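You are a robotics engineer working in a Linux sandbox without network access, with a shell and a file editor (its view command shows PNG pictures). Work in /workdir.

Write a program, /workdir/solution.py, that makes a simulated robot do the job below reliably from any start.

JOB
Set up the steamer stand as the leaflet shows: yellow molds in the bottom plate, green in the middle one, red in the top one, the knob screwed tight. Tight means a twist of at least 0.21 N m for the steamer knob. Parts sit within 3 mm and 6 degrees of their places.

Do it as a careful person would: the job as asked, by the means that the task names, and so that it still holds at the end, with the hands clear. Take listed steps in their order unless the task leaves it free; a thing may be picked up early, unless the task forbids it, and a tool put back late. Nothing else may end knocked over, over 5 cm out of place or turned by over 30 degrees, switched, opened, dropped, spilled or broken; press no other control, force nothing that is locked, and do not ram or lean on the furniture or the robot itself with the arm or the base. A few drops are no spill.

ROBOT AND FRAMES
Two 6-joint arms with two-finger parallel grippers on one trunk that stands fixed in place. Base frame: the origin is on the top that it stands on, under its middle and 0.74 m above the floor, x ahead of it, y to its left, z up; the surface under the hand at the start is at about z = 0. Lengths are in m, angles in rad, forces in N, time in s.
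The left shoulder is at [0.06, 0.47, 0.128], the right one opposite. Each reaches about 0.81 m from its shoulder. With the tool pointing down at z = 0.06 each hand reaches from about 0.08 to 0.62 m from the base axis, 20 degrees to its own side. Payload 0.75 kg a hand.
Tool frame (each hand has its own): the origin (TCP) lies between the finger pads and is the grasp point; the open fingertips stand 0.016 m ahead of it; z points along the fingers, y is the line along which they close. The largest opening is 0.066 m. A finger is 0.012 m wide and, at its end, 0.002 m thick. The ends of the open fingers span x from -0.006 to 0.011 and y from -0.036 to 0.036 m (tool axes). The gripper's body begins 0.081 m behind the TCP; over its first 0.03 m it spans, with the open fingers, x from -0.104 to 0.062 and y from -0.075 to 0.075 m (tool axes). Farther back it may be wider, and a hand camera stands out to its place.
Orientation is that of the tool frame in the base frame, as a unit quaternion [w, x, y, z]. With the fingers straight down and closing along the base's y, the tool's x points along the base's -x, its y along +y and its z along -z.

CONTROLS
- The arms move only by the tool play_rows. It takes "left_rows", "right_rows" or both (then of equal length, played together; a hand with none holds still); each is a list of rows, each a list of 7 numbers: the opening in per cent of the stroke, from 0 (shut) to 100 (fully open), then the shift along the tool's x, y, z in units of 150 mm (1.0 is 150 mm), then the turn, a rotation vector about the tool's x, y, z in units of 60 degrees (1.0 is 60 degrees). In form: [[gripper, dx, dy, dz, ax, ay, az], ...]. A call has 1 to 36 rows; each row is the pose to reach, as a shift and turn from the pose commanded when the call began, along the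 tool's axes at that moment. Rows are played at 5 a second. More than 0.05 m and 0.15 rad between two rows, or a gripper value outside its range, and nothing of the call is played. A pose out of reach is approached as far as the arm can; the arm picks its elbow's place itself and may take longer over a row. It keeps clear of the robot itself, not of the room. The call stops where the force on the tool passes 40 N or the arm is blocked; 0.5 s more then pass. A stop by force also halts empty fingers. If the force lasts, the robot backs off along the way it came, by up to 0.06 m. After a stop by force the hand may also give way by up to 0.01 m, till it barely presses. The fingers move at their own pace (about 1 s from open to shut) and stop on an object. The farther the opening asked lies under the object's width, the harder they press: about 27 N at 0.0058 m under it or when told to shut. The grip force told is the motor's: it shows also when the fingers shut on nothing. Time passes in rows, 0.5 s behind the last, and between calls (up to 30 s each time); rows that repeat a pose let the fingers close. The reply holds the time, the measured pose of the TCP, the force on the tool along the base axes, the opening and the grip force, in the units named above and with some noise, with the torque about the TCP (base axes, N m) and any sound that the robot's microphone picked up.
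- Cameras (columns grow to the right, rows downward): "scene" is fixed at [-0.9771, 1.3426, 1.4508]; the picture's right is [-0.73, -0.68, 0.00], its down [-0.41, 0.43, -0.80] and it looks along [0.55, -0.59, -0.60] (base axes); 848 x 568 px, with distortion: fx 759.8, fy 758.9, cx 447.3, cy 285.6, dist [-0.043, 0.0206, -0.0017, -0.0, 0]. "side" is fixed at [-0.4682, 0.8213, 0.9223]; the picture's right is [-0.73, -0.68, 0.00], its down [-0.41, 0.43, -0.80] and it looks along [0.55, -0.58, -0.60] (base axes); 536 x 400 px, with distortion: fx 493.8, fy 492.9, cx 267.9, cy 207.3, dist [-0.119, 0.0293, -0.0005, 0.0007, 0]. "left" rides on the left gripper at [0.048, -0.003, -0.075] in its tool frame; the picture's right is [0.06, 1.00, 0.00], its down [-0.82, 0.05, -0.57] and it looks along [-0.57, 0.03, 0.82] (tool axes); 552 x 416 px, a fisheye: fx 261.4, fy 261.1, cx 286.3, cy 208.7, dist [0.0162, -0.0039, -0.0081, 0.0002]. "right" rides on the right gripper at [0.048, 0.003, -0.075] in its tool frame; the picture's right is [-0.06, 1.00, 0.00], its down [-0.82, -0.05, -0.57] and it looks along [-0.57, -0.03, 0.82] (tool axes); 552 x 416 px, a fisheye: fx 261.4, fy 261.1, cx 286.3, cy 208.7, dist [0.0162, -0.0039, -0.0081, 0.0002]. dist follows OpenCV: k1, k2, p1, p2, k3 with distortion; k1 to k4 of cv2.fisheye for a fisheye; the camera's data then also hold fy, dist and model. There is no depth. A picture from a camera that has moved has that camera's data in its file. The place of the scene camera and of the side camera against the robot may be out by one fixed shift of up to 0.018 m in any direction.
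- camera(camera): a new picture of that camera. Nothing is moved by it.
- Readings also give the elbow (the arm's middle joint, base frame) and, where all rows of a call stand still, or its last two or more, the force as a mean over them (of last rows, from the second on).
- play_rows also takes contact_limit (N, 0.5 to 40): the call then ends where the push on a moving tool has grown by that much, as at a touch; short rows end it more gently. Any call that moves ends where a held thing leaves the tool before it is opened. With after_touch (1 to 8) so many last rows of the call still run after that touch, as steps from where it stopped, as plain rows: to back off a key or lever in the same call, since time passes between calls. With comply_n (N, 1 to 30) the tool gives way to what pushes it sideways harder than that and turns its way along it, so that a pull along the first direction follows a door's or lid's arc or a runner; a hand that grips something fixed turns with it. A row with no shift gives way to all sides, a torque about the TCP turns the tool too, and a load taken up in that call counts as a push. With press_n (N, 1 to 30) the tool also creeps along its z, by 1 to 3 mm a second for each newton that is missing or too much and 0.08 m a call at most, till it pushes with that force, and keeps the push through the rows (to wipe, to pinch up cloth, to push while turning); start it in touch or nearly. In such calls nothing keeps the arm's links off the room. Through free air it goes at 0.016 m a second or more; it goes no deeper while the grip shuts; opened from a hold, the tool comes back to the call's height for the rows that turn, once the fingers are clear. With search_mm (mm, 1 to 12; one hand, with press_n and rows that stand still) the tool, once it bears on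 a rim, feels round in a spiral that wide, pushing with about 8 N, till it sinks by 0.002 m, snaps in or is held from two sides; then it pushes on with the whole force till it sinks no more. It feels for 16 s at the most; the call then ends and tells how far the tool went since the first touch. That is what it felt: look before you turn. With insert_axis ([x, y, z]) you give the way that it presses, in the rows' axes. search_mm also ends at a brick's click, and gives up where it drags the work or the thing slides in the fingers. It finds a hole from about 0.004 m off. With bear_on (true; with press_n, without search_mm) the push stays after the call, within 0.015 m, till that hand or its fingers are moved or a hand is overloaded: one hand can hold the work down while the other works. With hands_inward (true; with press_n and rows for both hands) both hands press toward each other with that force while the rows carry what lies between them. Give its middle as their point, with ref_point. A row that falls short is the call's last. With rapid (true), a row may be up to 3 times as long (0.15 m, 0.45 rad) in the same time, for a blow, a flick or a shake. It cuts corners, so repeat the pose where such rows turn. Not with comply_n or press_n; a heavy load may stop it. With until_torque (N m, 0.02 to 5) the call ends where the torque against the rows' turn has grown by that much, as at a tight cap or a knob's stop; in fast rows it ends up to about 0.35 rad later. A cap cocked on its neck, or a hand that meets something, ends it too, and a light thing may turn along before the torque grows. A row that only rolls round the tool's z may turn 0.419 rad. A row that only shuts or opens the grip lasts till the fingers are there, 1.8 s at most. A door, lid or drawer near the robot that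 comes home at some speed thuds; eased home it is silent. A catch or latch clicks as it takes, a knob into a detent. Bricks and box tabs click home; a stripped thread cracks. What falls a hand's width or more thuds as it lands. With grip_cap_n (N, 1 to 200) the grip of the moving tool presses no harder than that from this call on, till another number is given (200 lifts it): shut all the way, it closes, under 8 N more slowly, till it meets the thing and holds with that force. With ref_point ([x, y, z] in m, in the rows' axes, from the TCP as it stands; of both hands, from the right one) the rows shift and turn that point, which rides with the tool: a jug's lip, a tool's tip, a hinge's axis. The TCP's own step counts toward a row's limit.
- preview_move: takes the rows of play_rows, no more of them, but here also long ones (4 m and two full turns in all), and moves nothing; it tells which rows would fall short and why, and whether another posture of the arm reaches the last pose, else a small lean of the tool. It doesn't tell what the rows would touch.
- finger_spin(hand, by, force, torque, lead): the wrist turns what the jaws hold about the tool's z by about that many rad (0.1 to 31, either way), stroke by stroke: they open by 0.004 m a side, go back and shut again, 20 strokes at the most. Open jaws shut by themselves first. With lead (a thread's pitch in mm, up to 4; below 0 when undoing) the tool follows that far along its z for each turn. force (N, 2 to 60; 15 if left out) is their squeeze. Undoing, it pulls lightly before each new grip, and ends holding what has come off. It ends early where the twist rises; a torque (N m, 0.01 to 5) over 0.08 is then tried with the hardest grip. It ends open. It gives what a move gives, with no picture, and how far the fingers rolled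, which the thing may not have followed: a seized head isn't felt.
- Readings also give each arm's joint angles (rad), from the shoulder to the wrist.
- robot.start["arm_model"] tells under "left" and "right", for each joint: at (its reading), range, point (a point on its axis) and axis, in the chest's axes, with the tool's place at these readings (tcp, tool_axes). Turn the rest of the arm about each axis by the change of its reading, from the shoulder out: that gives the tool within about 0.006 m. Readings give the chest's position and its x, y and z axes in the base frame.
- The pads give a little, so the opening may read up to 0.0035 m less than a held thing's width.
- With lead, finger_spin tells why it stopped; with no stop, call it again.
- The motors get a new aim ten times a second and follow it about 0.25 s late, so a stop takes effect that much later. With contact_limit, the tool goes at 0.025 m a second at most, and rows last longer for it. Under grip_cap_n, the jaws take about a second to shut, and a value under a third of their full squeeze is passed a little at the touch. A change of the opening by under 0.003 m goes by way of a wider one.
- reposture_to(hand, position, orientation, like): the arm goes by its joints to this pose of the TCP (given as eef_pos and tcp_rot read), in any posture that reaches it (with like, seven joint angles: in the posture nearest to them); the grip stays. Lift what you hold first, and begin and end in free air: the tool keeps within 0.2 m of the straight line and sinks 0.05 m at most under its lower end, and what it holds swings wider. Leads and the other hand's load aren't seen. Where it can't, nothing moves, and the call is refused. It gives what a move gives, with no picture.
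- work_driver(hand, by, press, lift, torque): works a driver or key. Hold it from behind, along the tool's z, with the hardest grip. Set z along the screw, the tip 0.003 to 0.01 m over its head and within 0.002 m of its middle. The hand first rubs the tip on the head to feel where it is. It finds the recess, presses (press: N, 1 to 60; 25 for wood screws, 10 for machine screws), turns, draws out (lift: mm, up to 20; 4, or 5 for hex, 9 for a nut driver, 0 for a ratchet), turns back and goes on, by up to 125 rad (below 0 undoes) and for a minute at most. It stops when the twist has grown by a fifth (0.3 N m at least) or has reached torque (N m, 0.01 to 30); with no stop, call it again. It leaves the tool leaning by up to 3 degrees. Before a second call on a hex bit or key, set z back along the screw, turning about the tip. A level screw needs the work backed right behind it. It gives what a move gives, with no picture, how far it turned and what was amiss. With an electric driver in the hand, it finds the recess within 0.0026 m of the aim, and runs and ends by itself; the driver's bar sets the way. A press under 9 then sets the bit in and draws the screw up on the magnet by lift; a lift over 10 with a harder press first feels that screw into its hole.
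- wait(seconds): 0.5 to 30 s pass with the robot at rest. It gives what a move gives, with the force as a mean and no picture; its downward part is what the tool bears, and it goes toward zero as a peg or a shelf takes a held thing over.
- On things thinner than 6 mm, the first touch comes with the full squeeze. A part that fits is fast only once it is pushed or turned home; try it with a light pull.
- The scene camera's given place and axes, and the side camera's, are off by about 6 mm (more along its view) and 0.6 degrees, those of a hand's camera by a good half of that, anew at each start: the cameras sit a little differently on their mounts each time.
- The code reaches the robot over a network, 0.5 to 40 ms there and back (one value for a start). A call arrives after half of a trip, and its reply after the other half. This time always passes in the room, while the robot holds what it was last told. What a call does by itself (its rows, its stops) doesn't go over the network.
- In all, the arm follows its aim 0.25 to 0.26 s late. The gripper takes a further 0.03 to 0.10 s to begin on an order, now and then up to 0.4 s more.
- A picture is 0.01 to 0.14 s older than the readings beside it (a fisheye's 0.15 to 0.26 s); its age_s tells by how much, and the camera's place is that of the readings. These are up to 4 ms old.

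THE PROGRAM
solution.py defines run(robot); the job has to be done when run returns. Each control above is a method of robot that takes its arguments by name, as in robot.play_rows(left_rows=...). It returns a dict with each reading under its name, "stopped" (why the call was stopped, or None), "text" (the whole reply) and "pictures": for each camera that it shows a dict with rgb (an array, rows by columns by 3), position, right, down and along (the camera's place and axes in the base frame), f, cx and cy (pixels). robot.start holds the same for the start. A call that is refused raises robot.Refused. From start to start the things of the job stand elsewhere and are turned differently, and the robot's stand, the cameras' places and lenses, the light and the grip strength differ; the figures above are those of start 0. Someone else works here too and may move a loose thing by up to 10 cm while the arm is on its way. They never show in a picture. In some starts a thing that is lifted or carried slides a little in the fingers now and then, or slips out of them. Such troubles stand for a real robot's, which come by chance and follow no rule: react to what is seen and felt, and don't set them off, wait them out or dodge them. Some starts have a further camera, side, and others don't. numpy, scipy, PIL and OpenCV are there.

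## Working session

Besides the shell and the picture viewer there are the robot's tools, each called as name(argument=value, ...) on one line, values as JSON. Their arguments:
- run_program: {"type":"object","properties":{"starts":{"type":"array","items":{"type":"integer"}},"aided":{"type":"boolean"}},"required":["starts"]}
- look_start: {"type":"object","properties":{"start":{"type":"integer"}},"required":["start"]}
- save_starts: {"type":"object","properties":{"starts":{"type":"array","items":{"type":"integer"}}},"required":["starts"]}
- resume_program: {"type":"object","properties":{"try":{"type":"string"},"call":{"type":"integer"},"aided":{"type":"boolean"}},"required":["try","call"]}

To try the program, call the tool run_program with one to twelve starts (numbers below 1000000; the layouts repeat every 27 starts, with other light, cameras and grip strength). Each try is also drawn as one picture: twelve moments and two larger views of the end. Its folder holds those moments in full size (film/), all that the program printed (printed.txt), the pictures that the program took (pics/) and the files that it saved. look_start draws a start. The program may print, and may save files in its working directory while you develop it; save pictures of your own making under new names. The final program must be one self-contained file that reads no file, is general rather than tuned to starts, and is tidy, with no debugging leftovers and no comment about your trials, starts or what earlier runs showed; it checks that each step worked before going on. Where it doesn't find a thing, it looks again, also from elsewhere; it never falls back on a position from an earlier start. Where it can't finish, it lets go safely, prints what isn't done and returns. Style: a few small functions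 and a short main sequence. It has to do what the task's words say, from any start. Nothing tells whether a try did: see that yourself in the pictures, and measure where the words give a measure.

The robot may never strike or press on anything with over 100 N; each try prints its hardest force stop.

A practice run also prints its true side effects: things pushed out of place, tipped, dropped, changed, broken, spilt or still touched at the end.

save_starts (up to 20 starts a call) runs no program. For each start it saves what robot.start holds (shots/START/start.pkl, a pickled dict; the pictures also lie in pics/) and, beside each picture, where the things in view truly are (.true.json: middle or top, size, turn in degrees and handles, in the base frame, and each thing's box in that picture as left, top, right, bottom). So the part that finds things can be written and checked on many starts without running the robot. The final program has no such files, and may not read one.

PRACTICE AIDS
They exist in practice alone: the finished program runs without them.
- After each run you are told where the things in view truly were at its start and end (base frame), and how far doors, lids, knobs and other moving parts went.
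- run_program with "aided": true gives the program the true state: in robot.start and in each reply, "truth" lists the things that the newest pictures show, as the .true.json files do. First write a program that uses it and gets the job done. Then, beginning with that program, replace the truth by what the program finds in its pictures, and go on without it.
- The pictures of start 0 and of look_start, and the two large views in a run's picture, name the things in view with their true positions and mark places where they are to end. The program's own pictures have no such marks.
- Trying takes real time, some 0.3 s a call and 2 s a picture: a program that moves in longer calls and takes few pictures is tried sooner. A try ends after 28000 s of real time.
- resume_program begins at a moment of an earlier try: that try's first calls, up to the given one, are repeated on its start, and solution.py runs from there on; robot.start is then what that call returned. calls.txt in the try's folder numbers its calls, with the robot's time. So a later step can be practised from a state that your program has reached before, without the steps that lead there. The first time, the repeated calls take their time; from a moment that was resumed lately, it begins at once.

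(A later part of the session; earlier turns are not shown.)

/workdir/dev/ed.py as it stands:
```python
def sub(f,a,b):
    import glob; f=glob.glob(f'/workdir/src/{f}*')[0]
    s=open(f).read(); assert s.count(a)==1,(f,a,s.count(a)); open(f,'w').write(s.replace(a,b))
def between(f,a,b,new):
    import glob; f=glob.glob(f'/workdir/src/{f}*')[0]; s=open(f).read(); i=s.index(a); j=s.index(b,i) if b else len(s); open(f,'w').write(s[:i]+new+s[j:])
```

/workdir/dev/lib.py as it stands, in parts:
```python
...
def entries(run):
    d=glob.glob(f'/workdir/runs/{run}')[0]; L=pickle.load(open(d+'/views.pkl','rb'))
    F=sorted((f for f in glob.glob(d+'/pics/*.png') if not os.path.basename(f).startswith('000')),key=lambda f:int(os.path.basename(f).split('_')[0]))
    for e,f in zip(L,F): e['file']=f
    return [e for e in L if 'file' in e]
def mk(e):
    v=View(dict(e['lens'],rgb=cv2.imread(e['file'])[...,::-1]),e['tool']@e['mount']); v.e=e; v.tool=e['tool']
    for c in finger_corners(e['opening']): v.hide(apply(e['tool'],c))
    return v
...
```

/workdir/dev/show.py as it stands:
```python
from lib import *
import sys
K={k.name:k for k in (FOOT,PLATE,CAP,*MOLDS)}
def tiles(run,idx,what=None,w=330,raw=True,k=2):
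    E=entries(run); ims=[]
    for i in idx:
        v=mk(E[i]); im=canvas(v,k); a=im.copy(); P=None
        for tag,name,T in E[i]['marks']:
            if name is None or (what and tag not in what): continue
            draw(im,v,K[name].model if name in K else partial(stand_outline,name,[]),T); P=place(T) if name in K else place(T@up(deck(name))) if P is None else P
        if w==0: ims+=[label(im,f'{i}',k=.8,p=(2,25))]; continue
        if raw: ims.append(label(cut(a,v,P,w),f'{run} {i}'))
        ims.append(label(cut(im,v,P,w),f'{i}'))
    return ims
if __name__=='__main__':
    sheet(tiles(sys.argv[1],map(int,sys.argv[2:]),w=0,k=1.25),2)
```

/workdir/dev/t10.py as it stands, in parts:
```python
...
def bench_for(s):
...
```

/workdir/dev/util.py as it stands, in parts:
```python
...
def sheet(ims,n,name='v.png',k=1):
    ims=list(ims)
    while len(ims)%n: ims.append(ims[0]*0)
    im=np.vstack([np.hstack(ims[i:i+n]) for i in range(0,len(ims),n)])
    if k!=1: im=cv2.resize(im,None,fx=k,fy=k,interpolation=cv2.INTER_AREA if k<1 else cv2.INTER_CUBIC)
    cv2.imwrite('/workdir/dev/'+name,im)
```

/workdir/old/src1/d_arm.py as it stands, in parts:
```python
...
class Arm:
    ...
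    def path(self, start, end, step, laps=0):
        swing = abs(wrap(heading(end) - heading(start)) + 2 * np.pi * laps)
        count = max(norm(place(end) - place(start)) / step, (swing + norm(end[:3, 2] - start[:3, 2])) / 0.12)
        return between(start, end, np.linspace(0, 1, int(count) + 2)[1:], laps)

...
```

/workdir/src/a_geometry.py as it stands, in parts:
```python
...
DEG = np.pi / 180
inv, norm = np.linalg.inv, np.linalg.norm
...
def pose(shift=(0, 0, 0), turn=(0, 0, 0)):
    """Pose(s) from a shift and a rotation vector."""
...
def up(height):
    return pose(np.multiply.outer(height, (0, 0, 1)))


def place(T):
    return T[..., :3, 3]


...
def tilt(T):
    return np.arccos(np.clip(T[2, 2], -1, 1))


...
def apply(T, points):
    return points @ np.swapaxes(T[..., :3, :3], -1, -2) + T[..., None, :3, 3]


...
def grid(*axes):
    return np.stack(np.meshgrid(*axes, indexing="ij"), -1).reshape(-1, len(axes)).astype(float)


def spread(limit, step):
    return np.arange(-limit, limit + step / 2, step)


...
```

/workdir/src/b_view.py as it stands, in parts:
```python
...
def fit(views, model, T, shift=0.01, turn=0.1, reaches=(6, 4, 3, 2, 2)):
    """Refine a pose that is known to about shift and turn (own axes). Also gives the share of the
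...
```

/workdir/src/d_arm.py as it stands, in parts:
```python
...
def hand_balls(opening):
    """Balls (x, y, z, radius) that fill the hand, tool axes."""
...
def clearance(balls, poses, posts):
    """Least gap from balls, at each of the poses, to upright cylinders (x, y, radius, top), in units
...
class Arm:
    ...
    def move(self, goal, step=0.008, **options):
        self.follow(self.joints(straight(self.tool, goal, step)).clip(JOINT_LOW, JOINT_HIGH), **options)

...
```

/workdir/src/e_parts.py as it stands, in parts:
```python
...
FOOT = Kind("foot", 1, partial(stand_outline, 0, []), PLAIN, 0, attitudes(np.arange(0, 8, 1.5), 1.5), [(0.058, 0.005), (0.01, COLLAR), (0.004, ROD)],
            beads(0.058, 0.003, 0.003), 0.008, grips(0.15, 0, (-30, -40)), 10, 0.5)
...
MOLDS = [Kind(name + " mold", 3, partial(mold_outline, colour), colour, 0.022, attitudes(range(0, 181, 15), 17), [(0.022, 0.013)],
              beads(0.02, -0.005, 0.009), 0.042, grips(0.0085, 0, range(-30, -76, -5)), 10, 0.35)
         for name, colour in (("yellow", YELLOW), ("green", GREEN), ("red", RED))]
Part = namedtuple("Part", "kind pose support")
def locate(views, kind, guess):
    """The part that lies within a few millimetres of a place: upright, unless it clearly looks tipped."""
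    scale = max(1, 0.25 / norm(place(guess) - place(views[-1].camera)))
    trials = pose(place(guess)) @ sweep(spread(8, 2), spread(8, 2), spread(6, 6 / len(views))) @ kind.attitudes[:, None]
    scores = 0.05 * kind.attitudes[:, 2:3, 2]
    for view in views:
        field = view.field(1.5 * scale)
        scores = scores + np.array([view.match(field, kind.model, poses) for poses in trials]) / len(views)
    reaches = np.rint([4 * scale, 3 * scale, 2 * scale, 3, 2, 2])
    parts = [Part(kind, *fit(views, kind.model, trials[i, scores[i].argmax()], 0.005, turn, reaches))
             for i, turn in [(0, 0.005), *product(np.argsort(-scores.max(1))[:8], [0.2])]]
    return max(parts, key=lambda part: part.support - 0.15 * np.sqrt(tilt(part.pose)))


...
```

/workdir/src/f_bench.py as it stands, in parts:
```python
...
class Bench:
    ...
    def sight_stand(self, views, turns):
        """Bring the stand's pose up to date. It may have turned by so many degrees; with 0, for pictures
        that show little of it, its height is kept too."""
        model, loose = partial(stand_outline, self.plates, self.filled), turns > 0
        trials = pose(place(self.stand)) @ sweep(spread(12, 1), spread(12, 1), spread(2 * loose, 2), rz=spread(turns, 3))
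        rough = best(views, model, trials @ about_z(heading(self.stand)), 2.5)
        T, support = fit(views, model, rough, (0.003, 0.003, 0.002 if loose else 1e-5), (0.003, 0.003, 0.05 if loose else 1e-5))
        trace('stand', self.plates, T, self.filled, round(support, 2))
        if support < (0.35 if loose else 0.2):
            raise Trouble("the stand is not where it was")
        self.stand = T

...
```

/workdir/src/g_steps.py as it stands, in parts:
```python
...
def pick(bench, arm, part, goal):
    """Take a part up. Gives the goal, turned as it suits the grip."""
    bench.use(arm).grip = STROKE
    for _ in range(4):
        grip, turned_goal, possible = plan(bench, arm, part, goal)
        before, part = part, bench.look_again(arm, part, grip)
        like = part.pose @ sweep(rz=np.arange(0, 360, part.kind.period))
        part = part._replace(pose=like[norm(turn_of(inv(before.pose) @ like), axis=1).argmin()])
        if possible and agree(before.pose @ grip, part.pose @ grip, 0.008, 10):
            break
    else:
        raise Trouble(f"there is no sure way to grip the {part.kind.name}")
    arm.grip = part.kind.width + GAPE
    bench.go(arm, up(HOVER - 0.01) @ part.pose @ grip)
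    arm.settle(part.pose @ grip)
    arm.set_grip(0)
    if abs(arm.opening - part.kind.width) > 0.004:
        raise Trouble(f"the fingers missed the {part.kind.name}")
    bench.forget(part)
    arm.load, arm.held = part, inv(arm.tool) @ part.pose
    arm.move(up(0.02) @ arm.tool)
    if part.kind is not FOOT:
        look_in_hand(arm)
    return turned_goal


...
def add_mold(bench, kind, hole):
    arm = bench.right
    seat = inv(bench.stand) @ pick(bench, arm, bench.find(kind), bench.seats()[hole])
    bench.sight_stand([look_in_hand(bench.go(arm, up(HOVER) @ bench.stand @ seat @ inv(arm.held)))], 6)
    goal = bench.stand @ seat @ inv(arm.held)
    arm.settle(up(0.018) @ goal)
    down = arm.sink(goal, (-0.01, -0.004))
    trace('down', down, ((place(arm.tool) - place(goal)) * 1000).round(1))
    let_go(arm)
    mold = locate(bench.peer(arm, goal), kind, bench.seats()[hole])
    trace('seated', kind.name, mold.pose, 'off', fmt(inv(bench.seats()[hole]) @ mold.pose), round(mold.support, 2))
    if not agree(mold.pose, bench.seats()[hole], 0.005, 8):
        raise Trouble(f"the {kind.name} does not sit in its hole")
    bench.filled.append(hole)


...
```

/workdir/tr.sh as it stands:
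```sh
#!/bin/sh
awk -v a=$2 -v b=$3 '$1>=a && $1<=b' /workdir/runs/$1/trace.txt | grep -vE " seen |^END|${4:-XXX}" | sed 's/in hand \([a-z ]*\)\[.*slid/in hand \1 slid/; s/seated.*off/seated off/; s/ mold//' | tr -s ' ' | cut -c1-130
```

```bash
cd /workdir && ./tr.sh 015_start31 42 64 "plan|shares|hand"; ./tr.sh 015_start9 20 150 | grep "stand" | cut -d' ' -f1,4-6 | awk 'NR%3==1' | tr '\n' ';'; cd dev && python3 -c "
from show import *
sheet(tiles('015_start9',(108,110,111,118,119,120),['again','in hand','seated'],260,k=1.25,raw=False)[:0]+tiles('015_start9',(108,111,118,119,120,122),['again','in hand','seated'],260,k=1.25)+tiles('015_start0',(33,35,43),['again','in hand','seated'],260,k=1.25),6)
E=entries('015_start9')
for i in (108,109,111,119,120,122): print(i,[(t['centre'],t['tilt']) for t in E[i]['truth'] if 'batter' in t['name'] and norm(t['centre']-place(E[i]['marks'][0][2]))<.015])"
```

```text
42 foot to [238. 63.6 0. ] t[0. 0.] h-0.0
44 again foot [238.3 82.6 3.7] t[0.3 0.3] h0.0 0.59
45 stand 0 [239.3 63.8 1.4] t[ 0. -0.] h-66.5 [] 0.65
47 again plate [220.7 246.8 14.2] t[0.3 0.9] h60.5 0.73
50 stand 0 [239.9 61.6 1.4] t[-0. 0.1] h-66.5 [] 0.59
50 peck [0 0 0] True [ 0.3 0.1 -10.1] [0.7, -1.6, 2.1]
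51 rod [241.5 59.9 1.4] t[-0. 0.1] h-66.5 0.55
51 down True [-0.2 -0.8 0.4] [-0.1, -1.6, 4.0]
52 stand 1 [239.4 61.2 1.7] t[0.3 0.3] h-66.8 [] 0.61
53 stand 1 [238.9 63. -3.6] t[0.1 0.1] h-66.2 [] 0.69
55 again yellow [ 165.7 -126.6 23.5] t[ 0.3 -0.1] h-0.0 0.54
57 stand 1 [238.9 64.3 -1. ] t[0.1 0.1] h-66.4 [] 0.6
57 down True [-0.5 -0.3 1.3]
59 seated off [0.6 0.8 0. ] t[0.1 0.2] h-173.6 0.52
61 again yellow [ 256.9 -279.9 23.2] t[-0.1 0.3] h-0.0 0.61
63 again yellow [ 256.7 -280.5 23.8] t[-0. 0.3] h-0.0 0.48
64 TROUBLE the right arm has no clear way
23 [266.4 53.1 0.5];31 [268.4 51.2 -1.3];51 [266.7 54.1 -1.;60 [267.8 51.4 -2.5];69 [268.3 52.7 -1.;88 [268.1 51.5 -2.3];96 [267.6 52.1 -2.4];109 [268.5 52.6 -1.2];127 [264.8 49.3 -1.5];142 [262.5 46.2 -2.1];Traceback (most recent call last):
  File "<string>", line 3, in <module>
    sheet(tiles('015_start9',(108,110,111,118,119,120),['again','in hand','seated'],260,k=1.25,raw=False)[:0]+tiles('015_start9',(108,111,118,119,120,122),['again','in hand','seated'],260,k=1.25)+tiles('015_start0',(33,35,43),['again','in hand','seated'],260,k=1.25),6)
          ~~~~~^^^^^^^^^^^^^^^^^^^^^^^^^^^^^^^^^^^^^^^^^^^^^^^^^^^^^^^^^^^^^^^^^^^^^^^^^^^^^^^^^^^^^^^^^^
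  File "/workdir/dev/show.py", line 13, in tiles
    ims.append(label(cut(im,v,P,w),f'{i}'))
                     ~~~^^^^^^^^^^
  File "/workdir/dev/lib.py", line 14, in cut
    k=im.shape[1]/v.rgb.shape[1]; return cv2.getRectSubPix(im,(w,h or w),tuple((xy(v.project(np.array(P)))*k).round().tolist()))
                                                                                   ~~~~~~~~~^^^^^^^^^^^^^
  File "/workdir/src/b_view.py", line 34, in project
    x, y, z = np.moveaxis((points - place(self.camera)) @ self.camera[:3, :3], -1, 0).astype(np.float32)
                           ~~~~~~~^~~~~~~~~~~~~~~~~~~~
TypeError: unsupported operand type(s) for -: 'NoneType' and 'float'
```

View /workdir/dev/v.png

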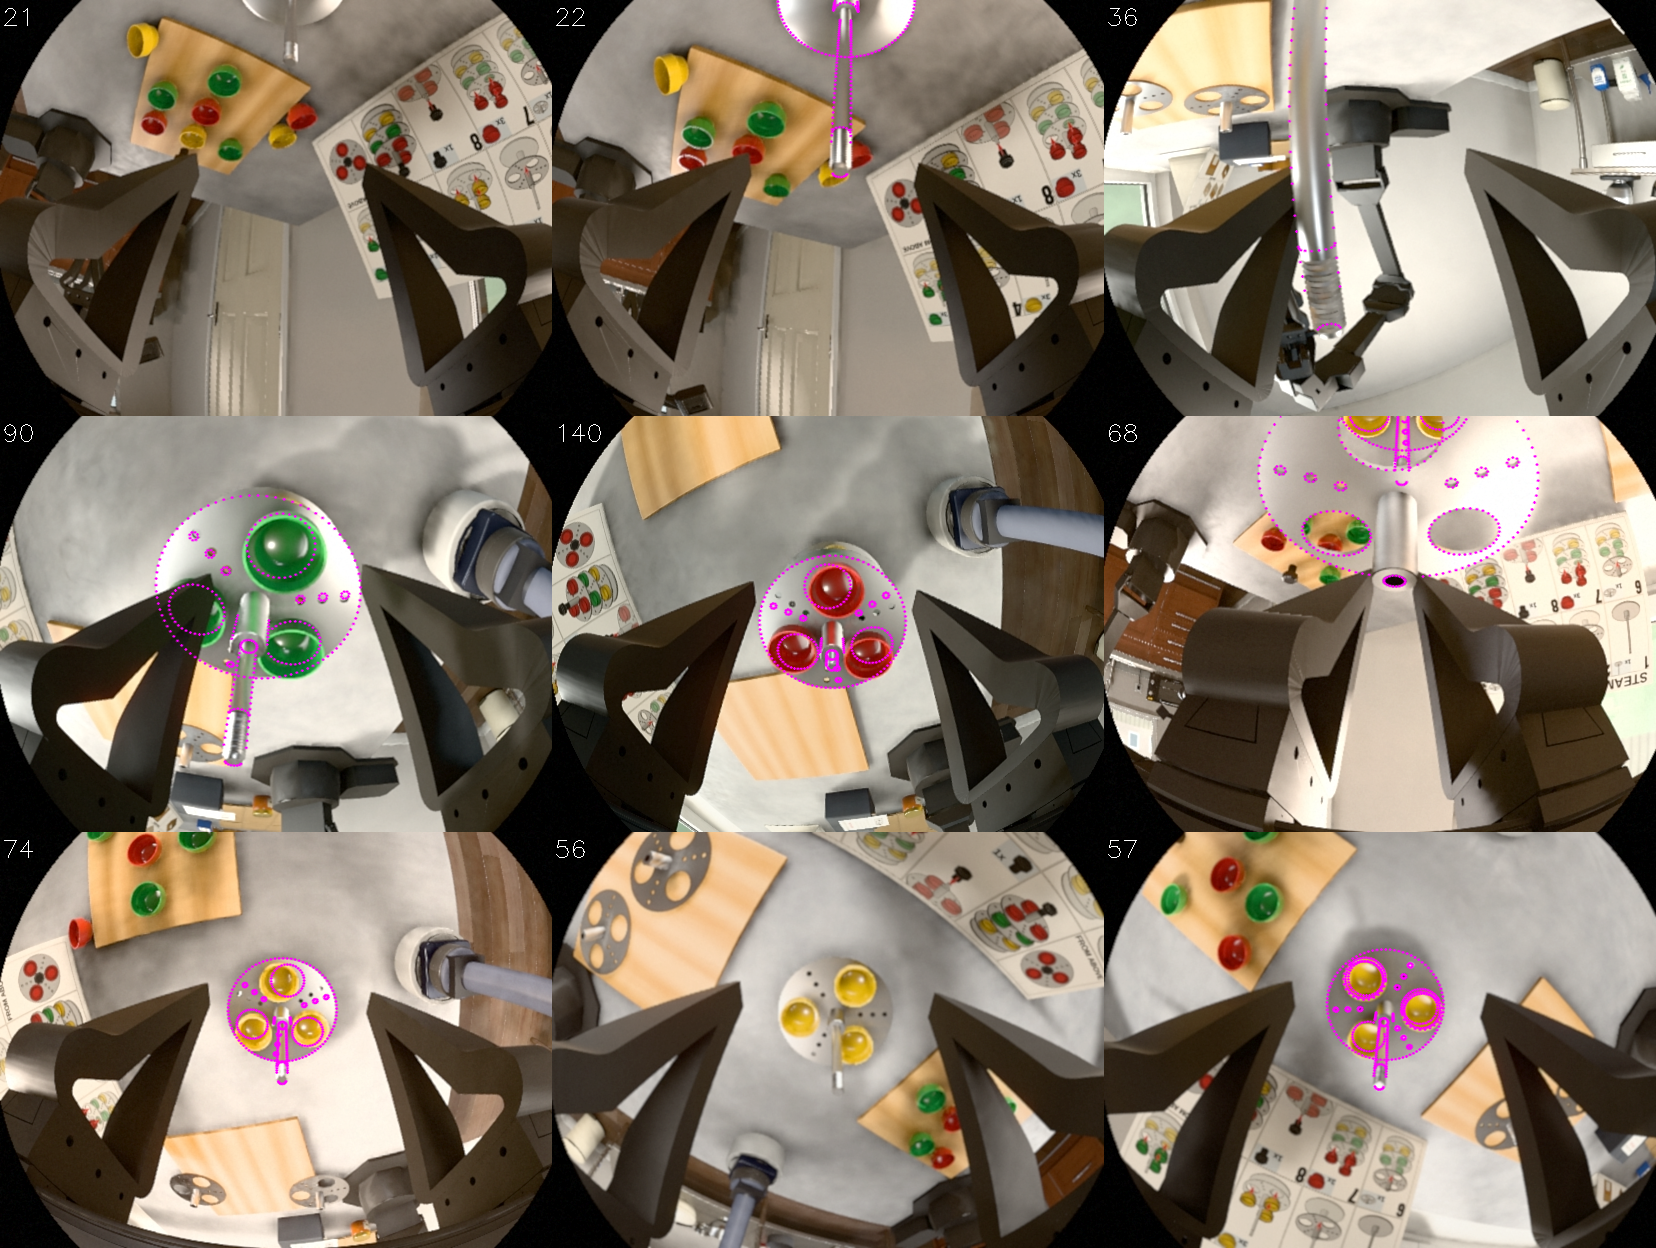

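```bash
cd /workdir/dev && rm v.png; python3 -c "
from show import *
sheet(tiles('015_start9',(108,111,118,119,120,122),['again','in hand','seated'],260,k=1.25)+tiles('015_start0',(33,35,43),['again','in hand','seated'],260,k=1.25),6)
E=entries('015_start9')
for i in (108,109,111,119,120,122): print(i,[(t['centre'],t['tilt']) for t in E[i]['truth'] if 'batter' in t['name'] and norm(t['centre']-place(E[i]['marks'][0][2]))<.015])
for s in (31,9,5,0):
  last=None; print(s,end=': ')
  for i,e in enumerate(entries(f'015_start{s}')):
    f=[t['centre'][:2] for t in e['truth'] if 'foot' in t['name']]
    if f and (last is None or norm(np.subtract(f[0],last))>.0015): print(i,e['tag'],f[0],end='; '); last=f[0]
  print()
"; cd ..; grep -E "plan" runs/015_start9/trace.txt | cut -d' ' -f1,3- | sed 's/ mold//' | tr '\n' ';'
```

```text
108 [([0.442, -0.161, 0.035], 27)]
109 [([0.306, 0.068, 0.158], 1)]
111 [([0.306, 0.069, 0.123], 0)]
119 [([0.301, 0.065, 0.13], 3)]
120 [([0.299, 0.062, 0.152], 3)]
122 [([0.302, 0.065, 0.123], 0)]
31: 0 <genexpr> [0.176, 0.076]; 8 circle [0.245, 0.082]; 45 circle [0.244, 0.06]; 88 survey [0.246, 0.057]; 97 peer [0.244, 0.056]; 105 peer [0.242, 0.056]; 106 peer [0.281, 0.029]; 114 peer [0.309, 0.015]; 
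9: 0 <genexpr> [0.319, -0.005]; 23 circle [0.267, 0.057]; 119 look_in_hand [0.265, 0.054]; 130 look_in_hand [0.262, 0.052]; 
5: 0 <genexpr> [0.303, 0.082]; 4 circle [0.356, 0.016]; 23 circle [0.277, 0.049]; 53 peer [0.275, 0.048]; 59 survey [0.277, 0.045]; 66 peer [0.275, 0.045]; 
0: 0 <genexpr> [0.223, 0.068]; 42 peer [0.221, 0.068]; 51 look_in_hand [0.227, 0.073]; 
20 foot 0 0.99 0.98;23 plate 0 0.91 0.98;31 yellow 1 0.89 0.9;37 yellow 1 0.89 0.86;39 yellow 1 0.89 0.86;45 yellow 3 -0.59 0.91;47 yellow 3 0.61 0.91;55 plate 0 0.91 0.98;63 green 0 0.92 0.94;65 green 0 0.92 0.94;71 green 1 0.9 0.87;73 green 1 0.91 0.87;79 green 0 0.94 0.95;81 green 0 0.92 0.95;89 plate 2 0.88 0.97;97 red 0 0.65 0.94;99 red 0 0.91 0.94;105 red 1 0.95 0.95;116 red 0 0.56 0.78;127 red 0 0.55 0.78;133 red 0 0.65 0.99;135 red 0 0.9 0.99;142 knob 0 0.93 0.98;144 knob 0 0.92 0.98;
```

View /workdir/dev/v.png

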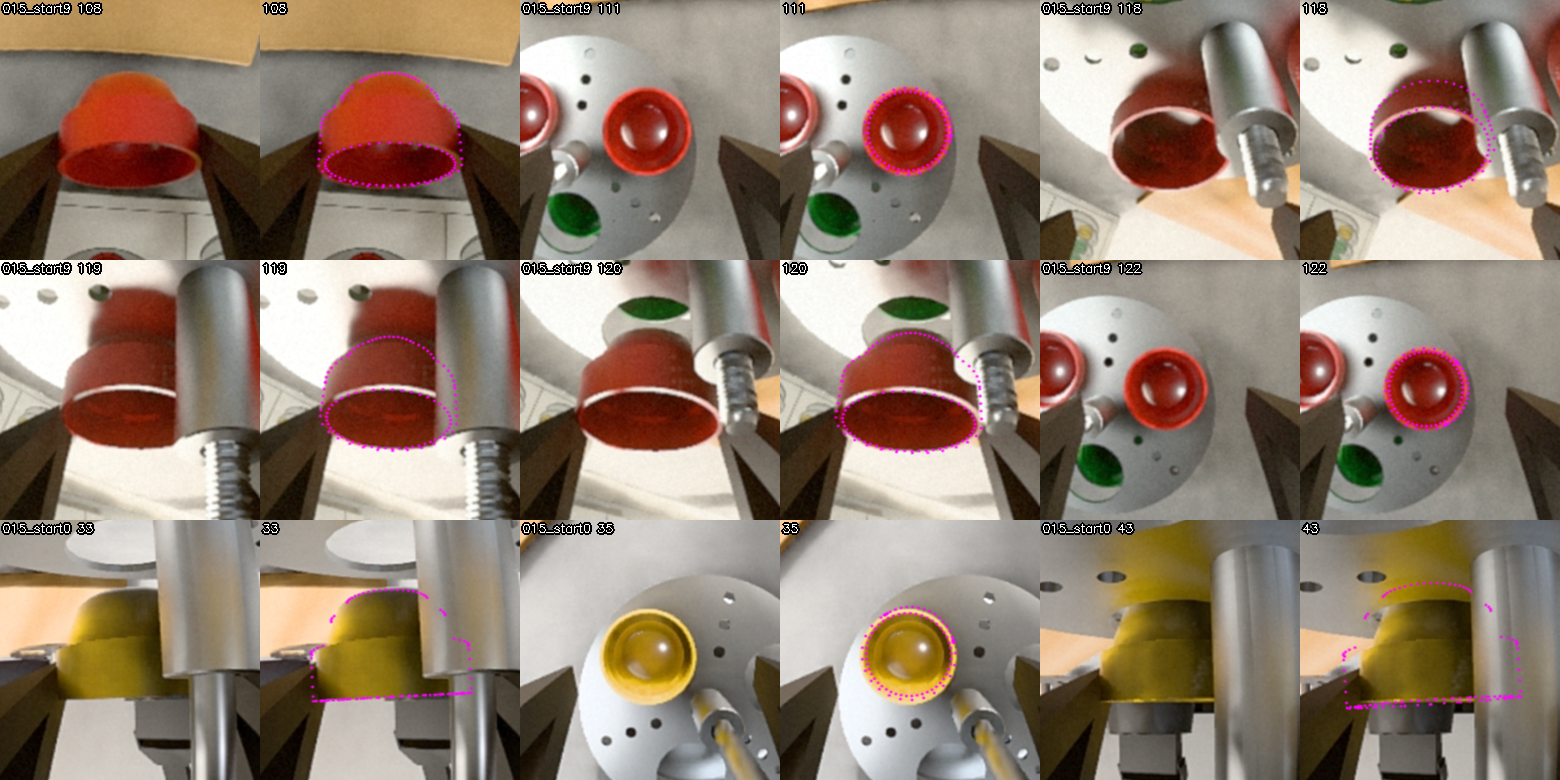

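```bash
cd /workdir && python3 - <<'EOF'
import sys; sys.path.insert(0,'dev')
from ed import *
sub('f_','rz=spread(turns, 3))','rz=spread(turns * (self.plates > 0), 3))')
sub('f_','(0.003, 0.003, 0.05 if loose else 1e-5)','(0.003, 0.003, 0.05 if loose and self.plates else 1e-5)')
between('e_','    parts = [Part(kind, *fit(views','    return max(parts','''    poses = [fit(views, kind.model, trials[i, scores[i].argmax()], 0.005, turn, reaches)[0]
             for i, turn in [(0, 0.005), *product(np.argsort(-scores.max(1))[:8], [0.2])]]
    parts = [Part(kind, T, np.mean([fit([view], kind.model, T, 0.0003, 1e-4, (3, 2))[1] for view in views]))
             for T in poses]
''')
sub('g_','''    arm.move(up(0.02) @ arm.tool)
    if part.kind is not FOOT''','''    arm.move(up(0.03) @ arm.tool)
    if part.kind is not FOOT''')
sub('g_','0.005, 8):','0.005, 11):')
EOF
cat > dev/t15.py <<'EOF'
from t10 import *
import sys
from multiprocessing import Pool
cv2.setNumThreads(0); K={k.name:k for k in MOLDS}
def one(a):
    run,i,e0,e1,tag,name,T=a; V=sorted([mk(e0),mk(e1)],key=lambda v:-v.camera[2,3])
    t=min((t for t in e0['truth']+e1['truth'] if 'batter' in t['name']),key=lambda t:norm(t['centre']-place(T)))
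    if norm(t['centre']-place(T))>.015: return
    p=locate(V,K[name],pose(np.random.default_rng(i).uniform(-.003,.003,3))@T)
    return run,i,tag,t['tilt'],round(tilt(T)/DEG),round(tilt(p.pose)/DEG),round(1000*(p.pose[2,3]-t['centre'][2])),round(float(p.support),2)
J=[]
for d in sum([glob.glob(f'../runs/{r}*') for r in sys.argv[1:]],[]):
    E=entries(d[8:]); J+=[(d[8:],i,E[i-1],e,*m) for i,e in enumerate(E) for m in e['marks'] if m[0] in('again','seated') and m[1] in K]
O=[o for o in Pool(2).map(one,J,4) if o]; A=np.array([o[3:] for o in O])
print(len(O),'tilted',(A[:,0]>5).sum(),'old bad',(abs(A[:,1]-A[:,0])>7).sum(),'new bad',(abs(A[:,2]-A[:,0])>7).sum(),'support',np.percentile(A[:,4],(0,5,50)),'z',np.percentile(A[:,3],(0,5,50,95,100)))
for o in O:
    if abs(o[5]-o[3])>7: print(o)
EOF
cd dev; python3 -c "
from t10 import *
b=bench_for(9)
for s,i in ((31,106),(31,114),(5,53),(5,66),(0,42),(9,119)):
    E=entries(f'015_start{s}'); e=E[i]; g=[(j,m[2]) for j in range(i) for m in E[j]['marks'] if m[0]=='stand'][-1]
    f=lambda e:np.array([t['centre'] for t in e['truth'] if 'foot' in t['name']][0])
    S=pose(f(e)-f(E[g[0]]))@g[1]; rod=apply(inv(e['tool'])@S,grid(0,0,(.08,.13,.181)))*1000
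    print(s,i,e['opening'],rod.round().tolist(),clearance(hand_balls(e['opening']),e['tool'],np.array([[*S[:2,3],.004,.181]])).round(2))
"; time python3 t15.py 014 015
```

```text
31 106 0.0656 [[3.0, -64.0, -29.0], [-39.0, -62.0, -56.0], [-82.0, -60.0, -83.0]] -0.19
31 114 0.0658 [[-2.0, -59.0, -16.0], [-42.0, -58.0, -46.0], [-83.0, -58.0, -76.0]] 0.42
5 53 0.066 [[-28.0, -15.0, 21.0], [-12.0, -16.0, -26.0], [5.0, -18.0, -74.0]] 0.75
5 66 0.066 [[-29.0, -15.0, 20.0], [-13.0, -16.0, -27.0], [3.0, -17.0, -76.0]] 0.69
0 42 0.0657 [[15.0, 21.0, -21.0], [-28.0, 21.0, -46.0], [-72.0, 21.0, -71.0]] 1.71
9 119 0.0413 [[64.0, 25.0, 42.0], [38.0, 20.0, 0.0], [11.0, 15.0, -43.0]] 0.95
139 tilted 20 old bad 9 new bad 6 support [0.19  0.409 0.64 ] z [-13.   -3.2   0.    2.    3. ]
('014_start3', 58, 'again', 0, 0, 31, -6, 0.48)
('015_start31', 79, 'again', 0, 12, 12, -5, 0.48)
('015_start31', 106, 'again', 3, 14, 14, -6, 0.35)
('015_start31', 114, 'again', 2, 22, 21, 2, 0.46)
('015_start5', 69, 'again', 30, 31, 0, -13, 0.19)
('015_start9', 133, 'seated', 0, 7, 9, -1, 0.48)
real	2m50.341s
user	5m32.501s
sys	0m2.579s
```

```bash
cd /workdir && ls && wc -l src/*.py dev/*.py && cat build.sh sum.sh tr.sh && cat src/a_geometry.py src/b_view.py
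```

```text
build.sh
dev
old
pics
runs
shots
solution.py
src
start0
sum.sh
tr.sh
    97 src/a_geometry.py
   127 src/b_view.py
   100 src/c_models.py
   185 src/d_arm.py
    88 src/e_parts.py
   157 src/f_bench.py
   196 src/g_steps.py
    27 src/z_main.py
    15 dev/col.py
    15 dev/col2.py
     5 dev/ed.py
    40 dev/exp1.py
    46 dev/exp2.py
    28 dev/exp3.py
    29 dev/exp4.py
    16 dev/exp5.py
    14 dev/exp6.py
    26 dev/exphead.py
    24 dev/geo1.py
    13 dev/geo2.py
    50 dev/geo3.py
    54 dev/geo4.py
    34 dev/kin.py
    26 dev/lay.py
    28 dev/lib.py
    40 dev/log.py
     6 dev/s1.py
     6 dev/s2.py
    10 dev/s3.py
    16 dev/show.py
     7 dev/t1.py
    28 dev/t10.py
    16 dev/t11.py
    14 dev/t12.py
    16 dev/t13.py
    31 dev/t14.py
    17 dev/t15.py
    14 dev/t2.py
    21 dev/t3.py
    17 dev/t4.py
    17 dev/t5.py
     8 dev/t6.py
    13 dev/t7.py
    15 dev/t8.py
    22 dev/t9.py
    19 dev/util.py
    74 dev/vis0.py
  1867 total
#!/bin/sh
cd /workdir; cat src/*.py dev/log.py $1 > solution.py; python3 -m py_compile solution.py; rm -rf __pycache__
#!/bin/sh
date; for d in /workdir/runs/$1*; do echo $d; grep -E "TROUBLE|CRASH|END|cpu|Error" $d/trace.txt | cut -c1-170; done
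#!/bin/sh
awk -v a=$2 -v b=$3 '$1>=a && $1<=b' /workdir/runs/$1/trace.txt | grep -vE " seen |^END|${4:-XXX}" | sed 's/in hand \([a-z ]*\)\[.*slid/in hand \1 slid/; s/seated.*off/seated off/; s/ mold//' | tr -s ' ' | cut -c1-130
"""Assemble the steamer stand: plate, three molds, three times over, then the knob."""
from collections import namedtuple
from copy import deepcopy
from functools import partial
from itertools import product

import cv2
import numpy as np
from scipy.optimize import least_squares
from scipy.spatial.transform import Rotation

DEG = np.pi / 180
inv, norm = np.linalg.inv, np.linalg.norm


class Trouble(Exception):
    """A step did not come out as it should."""


# ---------------------------------------------------------------- poses (4 x 4 matrices)

def pose(shift=(0, 0, 0), turn=(0, 0, 0)):
    """Pose(s) from a shift and a rotation vector."""
    shift, turn = np.broadcast_arrays(np.asarray(shift, float), np.asarray(turn, float))
    T = np.zeros(shift.shape[:-1] + (4, 4))
    T[..., :3, :3] = Rotation.from_rotvec(np.array(turn)).as_matrix()
    T[..., :3, 3], T[..., 3, 3] = shift, 1
    return T


def about_z(angle):
    return pose(turn=np.multiply.outer(angle, (0, 0, 1)))


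def about_y(angle):
    return pose(turn=np.multiply.outer(angle, (0, 1, 0)))


def up(height):
    return pose(np.multiply.outer(height, (0, 0, 1)))


def place(T):
    return T[..., :3, 3]


def turn_of(T):
    return Rotation.from_matrix(T[..., :3, :3]).as_rotvec()


def heading(T):
    """How far T is turned about the vertical, by its y axis."""
    return np.arctan2(-T[0, 1], T[1, 1])


def tilt(T):
    return np.arccos(np.clip(T[2, 2], -1, 1))


def upright(T):
    """T with its z axis made vertical by the least turn."""
    axis = np.cross(T[:3, 2], (0, 0, 1))
    return pose(place(T), axis * tilt(T) / max(norm(axis), 1e-9)) @ pose(turn=turn_of(T))


def apply(T, points):
    return points @ np.swapaxes(T[..., :3, :3], -1, -2) + T[..., None, :3, 3]


def wrap(angle, period=2 * np.pi):
    return (angle + period / 2) % period - period / 2


def gap(A, B):
    """Level distance between two poses."""
    return norm(A[..., :2, 3] - B[..., :2, 3], axis=-1)


def agree(A, B, shift, lean):
    """Whether two poses lie within a distance, and their z axes within so many degrees."""
    return norm(place(A) - place(B)) < shift and tilt(inv(A) @ B) < lean * DEG


def grid(*axes):
    return np.stack(np.meshgrid(*axes, indexing="ij"), -1).reshape(-1, len(axes)).astype(float)


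def spread(limit, step):
    return np.arange(-limit, limit + step / 2, step)


def sweep(x=0, y=0, z=0, rx=0, ry=0, rz=0):
    """Poses for all combinations of these shifts (mm) and turns (degrees)."""
    values = grid(x, y, z, rx, ry, rz)
    return pose(values[:, :3] / 1000, values[:, 3:] * DEG)


# ---------------------------------------------------------------- pictures
# A model gives a part's outline as seen from an eye: rows of a point, the direction of the edge
# there, and its sort. PLAIN is any edge; the other sorts are darker or of that colour inside.

PLAIN, DARK, YELLOW, GREEN, RED = range(5)


def likeness(rgb):
    """For each pixel and each sort, how much it looks like it (over 0.5: it does). PLAIN is grey."""
    top = rgb.max(2)
    grey = rgb[(rgb.min(2) > 0.7 * top) & (top > 50) & (top < 245)]
    r, g, b = np.moveaxis(rgb / np.median(grey / grey.mean(1, keepdims=True), 0), 2, 0)
    top = np.maximum(r, g) + 10
    plain = 0.85 - abs(r - b) / top - abs(r - g) / top
    dark = np.minimum(1.25 - top / np.median(grey), plain + 0.15)
    return np.dstack([plain, dark, (np.minimum(g, 2 * r - g) - b) / top + 0.03, (g - r) / top + 0.25, (r - g) / top])


class View:
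    """A hand camera's picture with the camera's pose."""

    def __init__(self, picture, camera):
        self.lens, self.camera = picture, camera
        self.rgb = cv2.GaussianBlur(picture["rgb"].astype(np.float32), (0, 0), 0.7)
        self.like = likeness(self.rgb)
        tone = 16 * np.sqrt(self.rgb + 15)
        self.slopes = [cv2.Scharr(image, -1, 1, 0) / 32 + 1j * cv2.Scharr(image, -1, 0, 1) / 32
                       for image in (tone, np.dstack([2 * tone.max(2), -150 * self.like[..., 2:].clip(0.2, 0.8)]))]
        v, u = np.indices(self.rgb.shape[:2])
        self.open = (np.hypot(u - picture["cx"], v - picture["cy"]) < 1.05 * picture["f"]).astype(np.uint8)

    def project(self, points):
        """Pixels as complex numbers: column + i row."""
        x, y, z = np.moveaxis((points - place(self.camera)) @ self.camera[:3, :3], -1, 0).astype(np.float32)
        r = np.hypot(x, y) + 1e-9
        angle = np.arctan2(r, z)
        scale = angle * np.polyval(np.float32([*self.lens["dist"][::-1], 1]), angle ** 2) / r
        return self.lens["cx"] + self.lens["f"] * scale * x + 1j * (self.lens["cy"] + self.lens["fy"] * scale * y)

    def hide(self, *loops):
        """Leave out what lies behind a polygon in space; further loops are holes in it."""
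        edges = [self.project(np.concatenate(np.linspace(loop, np.roll(loop, -1, 0), 8, axis=1))) for loop in loops]
        pixels = [np.rint(np.c_[edge.real, edge.imag]).astype(np.int32) for edge in edges]
        cv2.fillPoly(self.open, pixels, 0)
        cv2.polylines(self.open, pixels, True, 0, 5)

    @staticmethod
    def sample(image, pixels):
        if np.iscomplexobj(image):
            return View.sample(image.real, pixels) + 1j * View.sample(image.imag, pixels)
        return cv2.remap(image, np.float32(pixels.real), np.float32(pixels.imag), cv2.INTER_LINEAR)

    def share(self, sort, points):
        """For each row of points, the share that is in sight and looks like this sort."""
        return self.sample(np.float32(self.like[..., sort] > 0.5) * self.open, self.project(points)).mean(1)

    def outline(self, model, T):
        return model(place(inv(T) @ self.camera))

    def trace(self, outline, T):
        """Pixels and unit normals of an outline at the pose(s) T."""
        pixels = self.project(apply(T, outline[:, :3]))
        along = self.project(apply(T, outline[:, :3] + 5e-4 * outline[:, 3:6])) - pixels
        return pixels, -1j * along / (abs(along) + 1e-9)

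    def field(self, blur):
        """Blurred directions of the edges of each sort; the angle of PLAIN ones is doubled."""
        plain, signed = (self.slopes[0] ** 2).sum(2), self.slopes[1] * abs(self.slopes[1])
        field = np.dstack([plain, signed])
        field *= self.open[..., None] / (abs(field) + 20)
        return cv2.GaussianBlur(field.view(np.float32), (0, 0), blur).view(np.complex64)

    def match(self, field, model, poses):
        """How well the outline follows the picture's edges at each of many like poses."""
        outline = self.outline(model, poses[len(poses) // 2])
        outline = outline[::1 + len(outline) // 100]
        sorts = outline[:, 6].astype(int)
        pixels, normals = self.trace(outline, poses)
        rows, columns = [np.rint(p).astype(int).clip(0, n - 1) for p, n in zip((pixels.imag, pixels.real), field.shape)]
        return (field[rows, columns, sorts] * np.where(sorts, normals, normals ** 2).conj()).real.mean(1)

    def edges(self, pixels, normals, sorts, reach):
        """Signed distance along each normal to the likeliest edge, and whether there is one."""
        steps, each = np.arange(-reach - 1, reach + 1.01, 0.5), np.arange(len(pixels))
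        sorts = np.where((sorts == DARK) | (reach > 3), sorts, PLAIN)
        plain, signed = [self.sample(slope, pixels[:, None] + steps * normals[:, None]) * normals.conj()[:, None, None]
                         for slope in self.slopes]
        slope = np.where(sorts[:, None], signed[each, :, sorts - 1], norm(plain.real, axis=2) + 1j * norm(plain.imag, axis=2))
        across = cv2.GaussianBlur(slope.real.clip(0), (5, 1), 1)
        before, here, after = across[:, :-2], across[:, 1:-1], across[:, 2:]
        peak = (here >= before) & (here > after) & (here > 2 * abs(slope.imag[:, 1:-1])) & (here > 2.5)
        pick = each, (peak * np.sqrt(here) * np.exp(-(steps[1:-1] / reach) ** 2)).argmax(1)
        fine = 0.25 * (before - after) / np.minimum(before - 2 * here + after, -1e-6)
        return (steps[1:-1] + fine)[pick], peak.any(1)

    def compare(self, model, T, nudged, reach):
        """For each outline point: how it moves with the nudges, how far off its edge is, whether
        there is one, and whether it is in sight."""
        outline = self.outline(model, T)
        pixels, normals = self.trace(outline, T)
        motion = ((self.project(apply(nudged, outline[:, :3])) - pixels) * normals.conj()).real.T
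        miss, found = self.edges(pixels, normals, outline[:, 6].astype(int), reach)
        return motion, miss, found, self.sample(self.open, pixels[None])[0] > 0


def best(views, model, poses, blur=1.5):
    """The pose at which the model's outline matches the pictures best."""
    return poses[sum(view.match(view.field(blur), model, poses) for view in views).argmax()]


def fit(views, model, T, shift=0.01, turn=0.1, reaches=(6, 4, 3, 2, 2)):
    """Refine a pose that is known to about shift and turn (own axes). Also gives the share of the
    outline in sight that lies on edges."""
    prior = 1 / np.r_[np.broadcast_to(shift, 3), np.broadcast_to(turn, 3)] ** 2
    x, nudge = np.zeros(6), 2e-4
    for reach in reaches:
        poses = T @ pose(*np.hsplit(x + nudge * np.eye(7, 6, -1), 2))
        motion, miss, found, seen = map(np.concatenate, zip(*[v.compare(model, poses[0], poses[1:], reach) for v in views]))
        J = motion / nudge
        for scale in reach * np.array([1, 0.5, 0.25, 0.25, 0.25]):
            weight = (seen & found) / (1 + (miss / scale) ** 2) / (reach / 2) ** 2
            step = np.linalg.solve((J.T * weight) @ J + np.diag(prior), J.T @ (weight * miss) - prior * x)
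            x, miss = x + step, miss - J @ step
    support = (seen & found & (abs(miss) < 0.8)).sum() / max(seen.sum(), 0.4 * len(seen) / len(views))
    return T @ pose(x[:3], x[3:]), support
```

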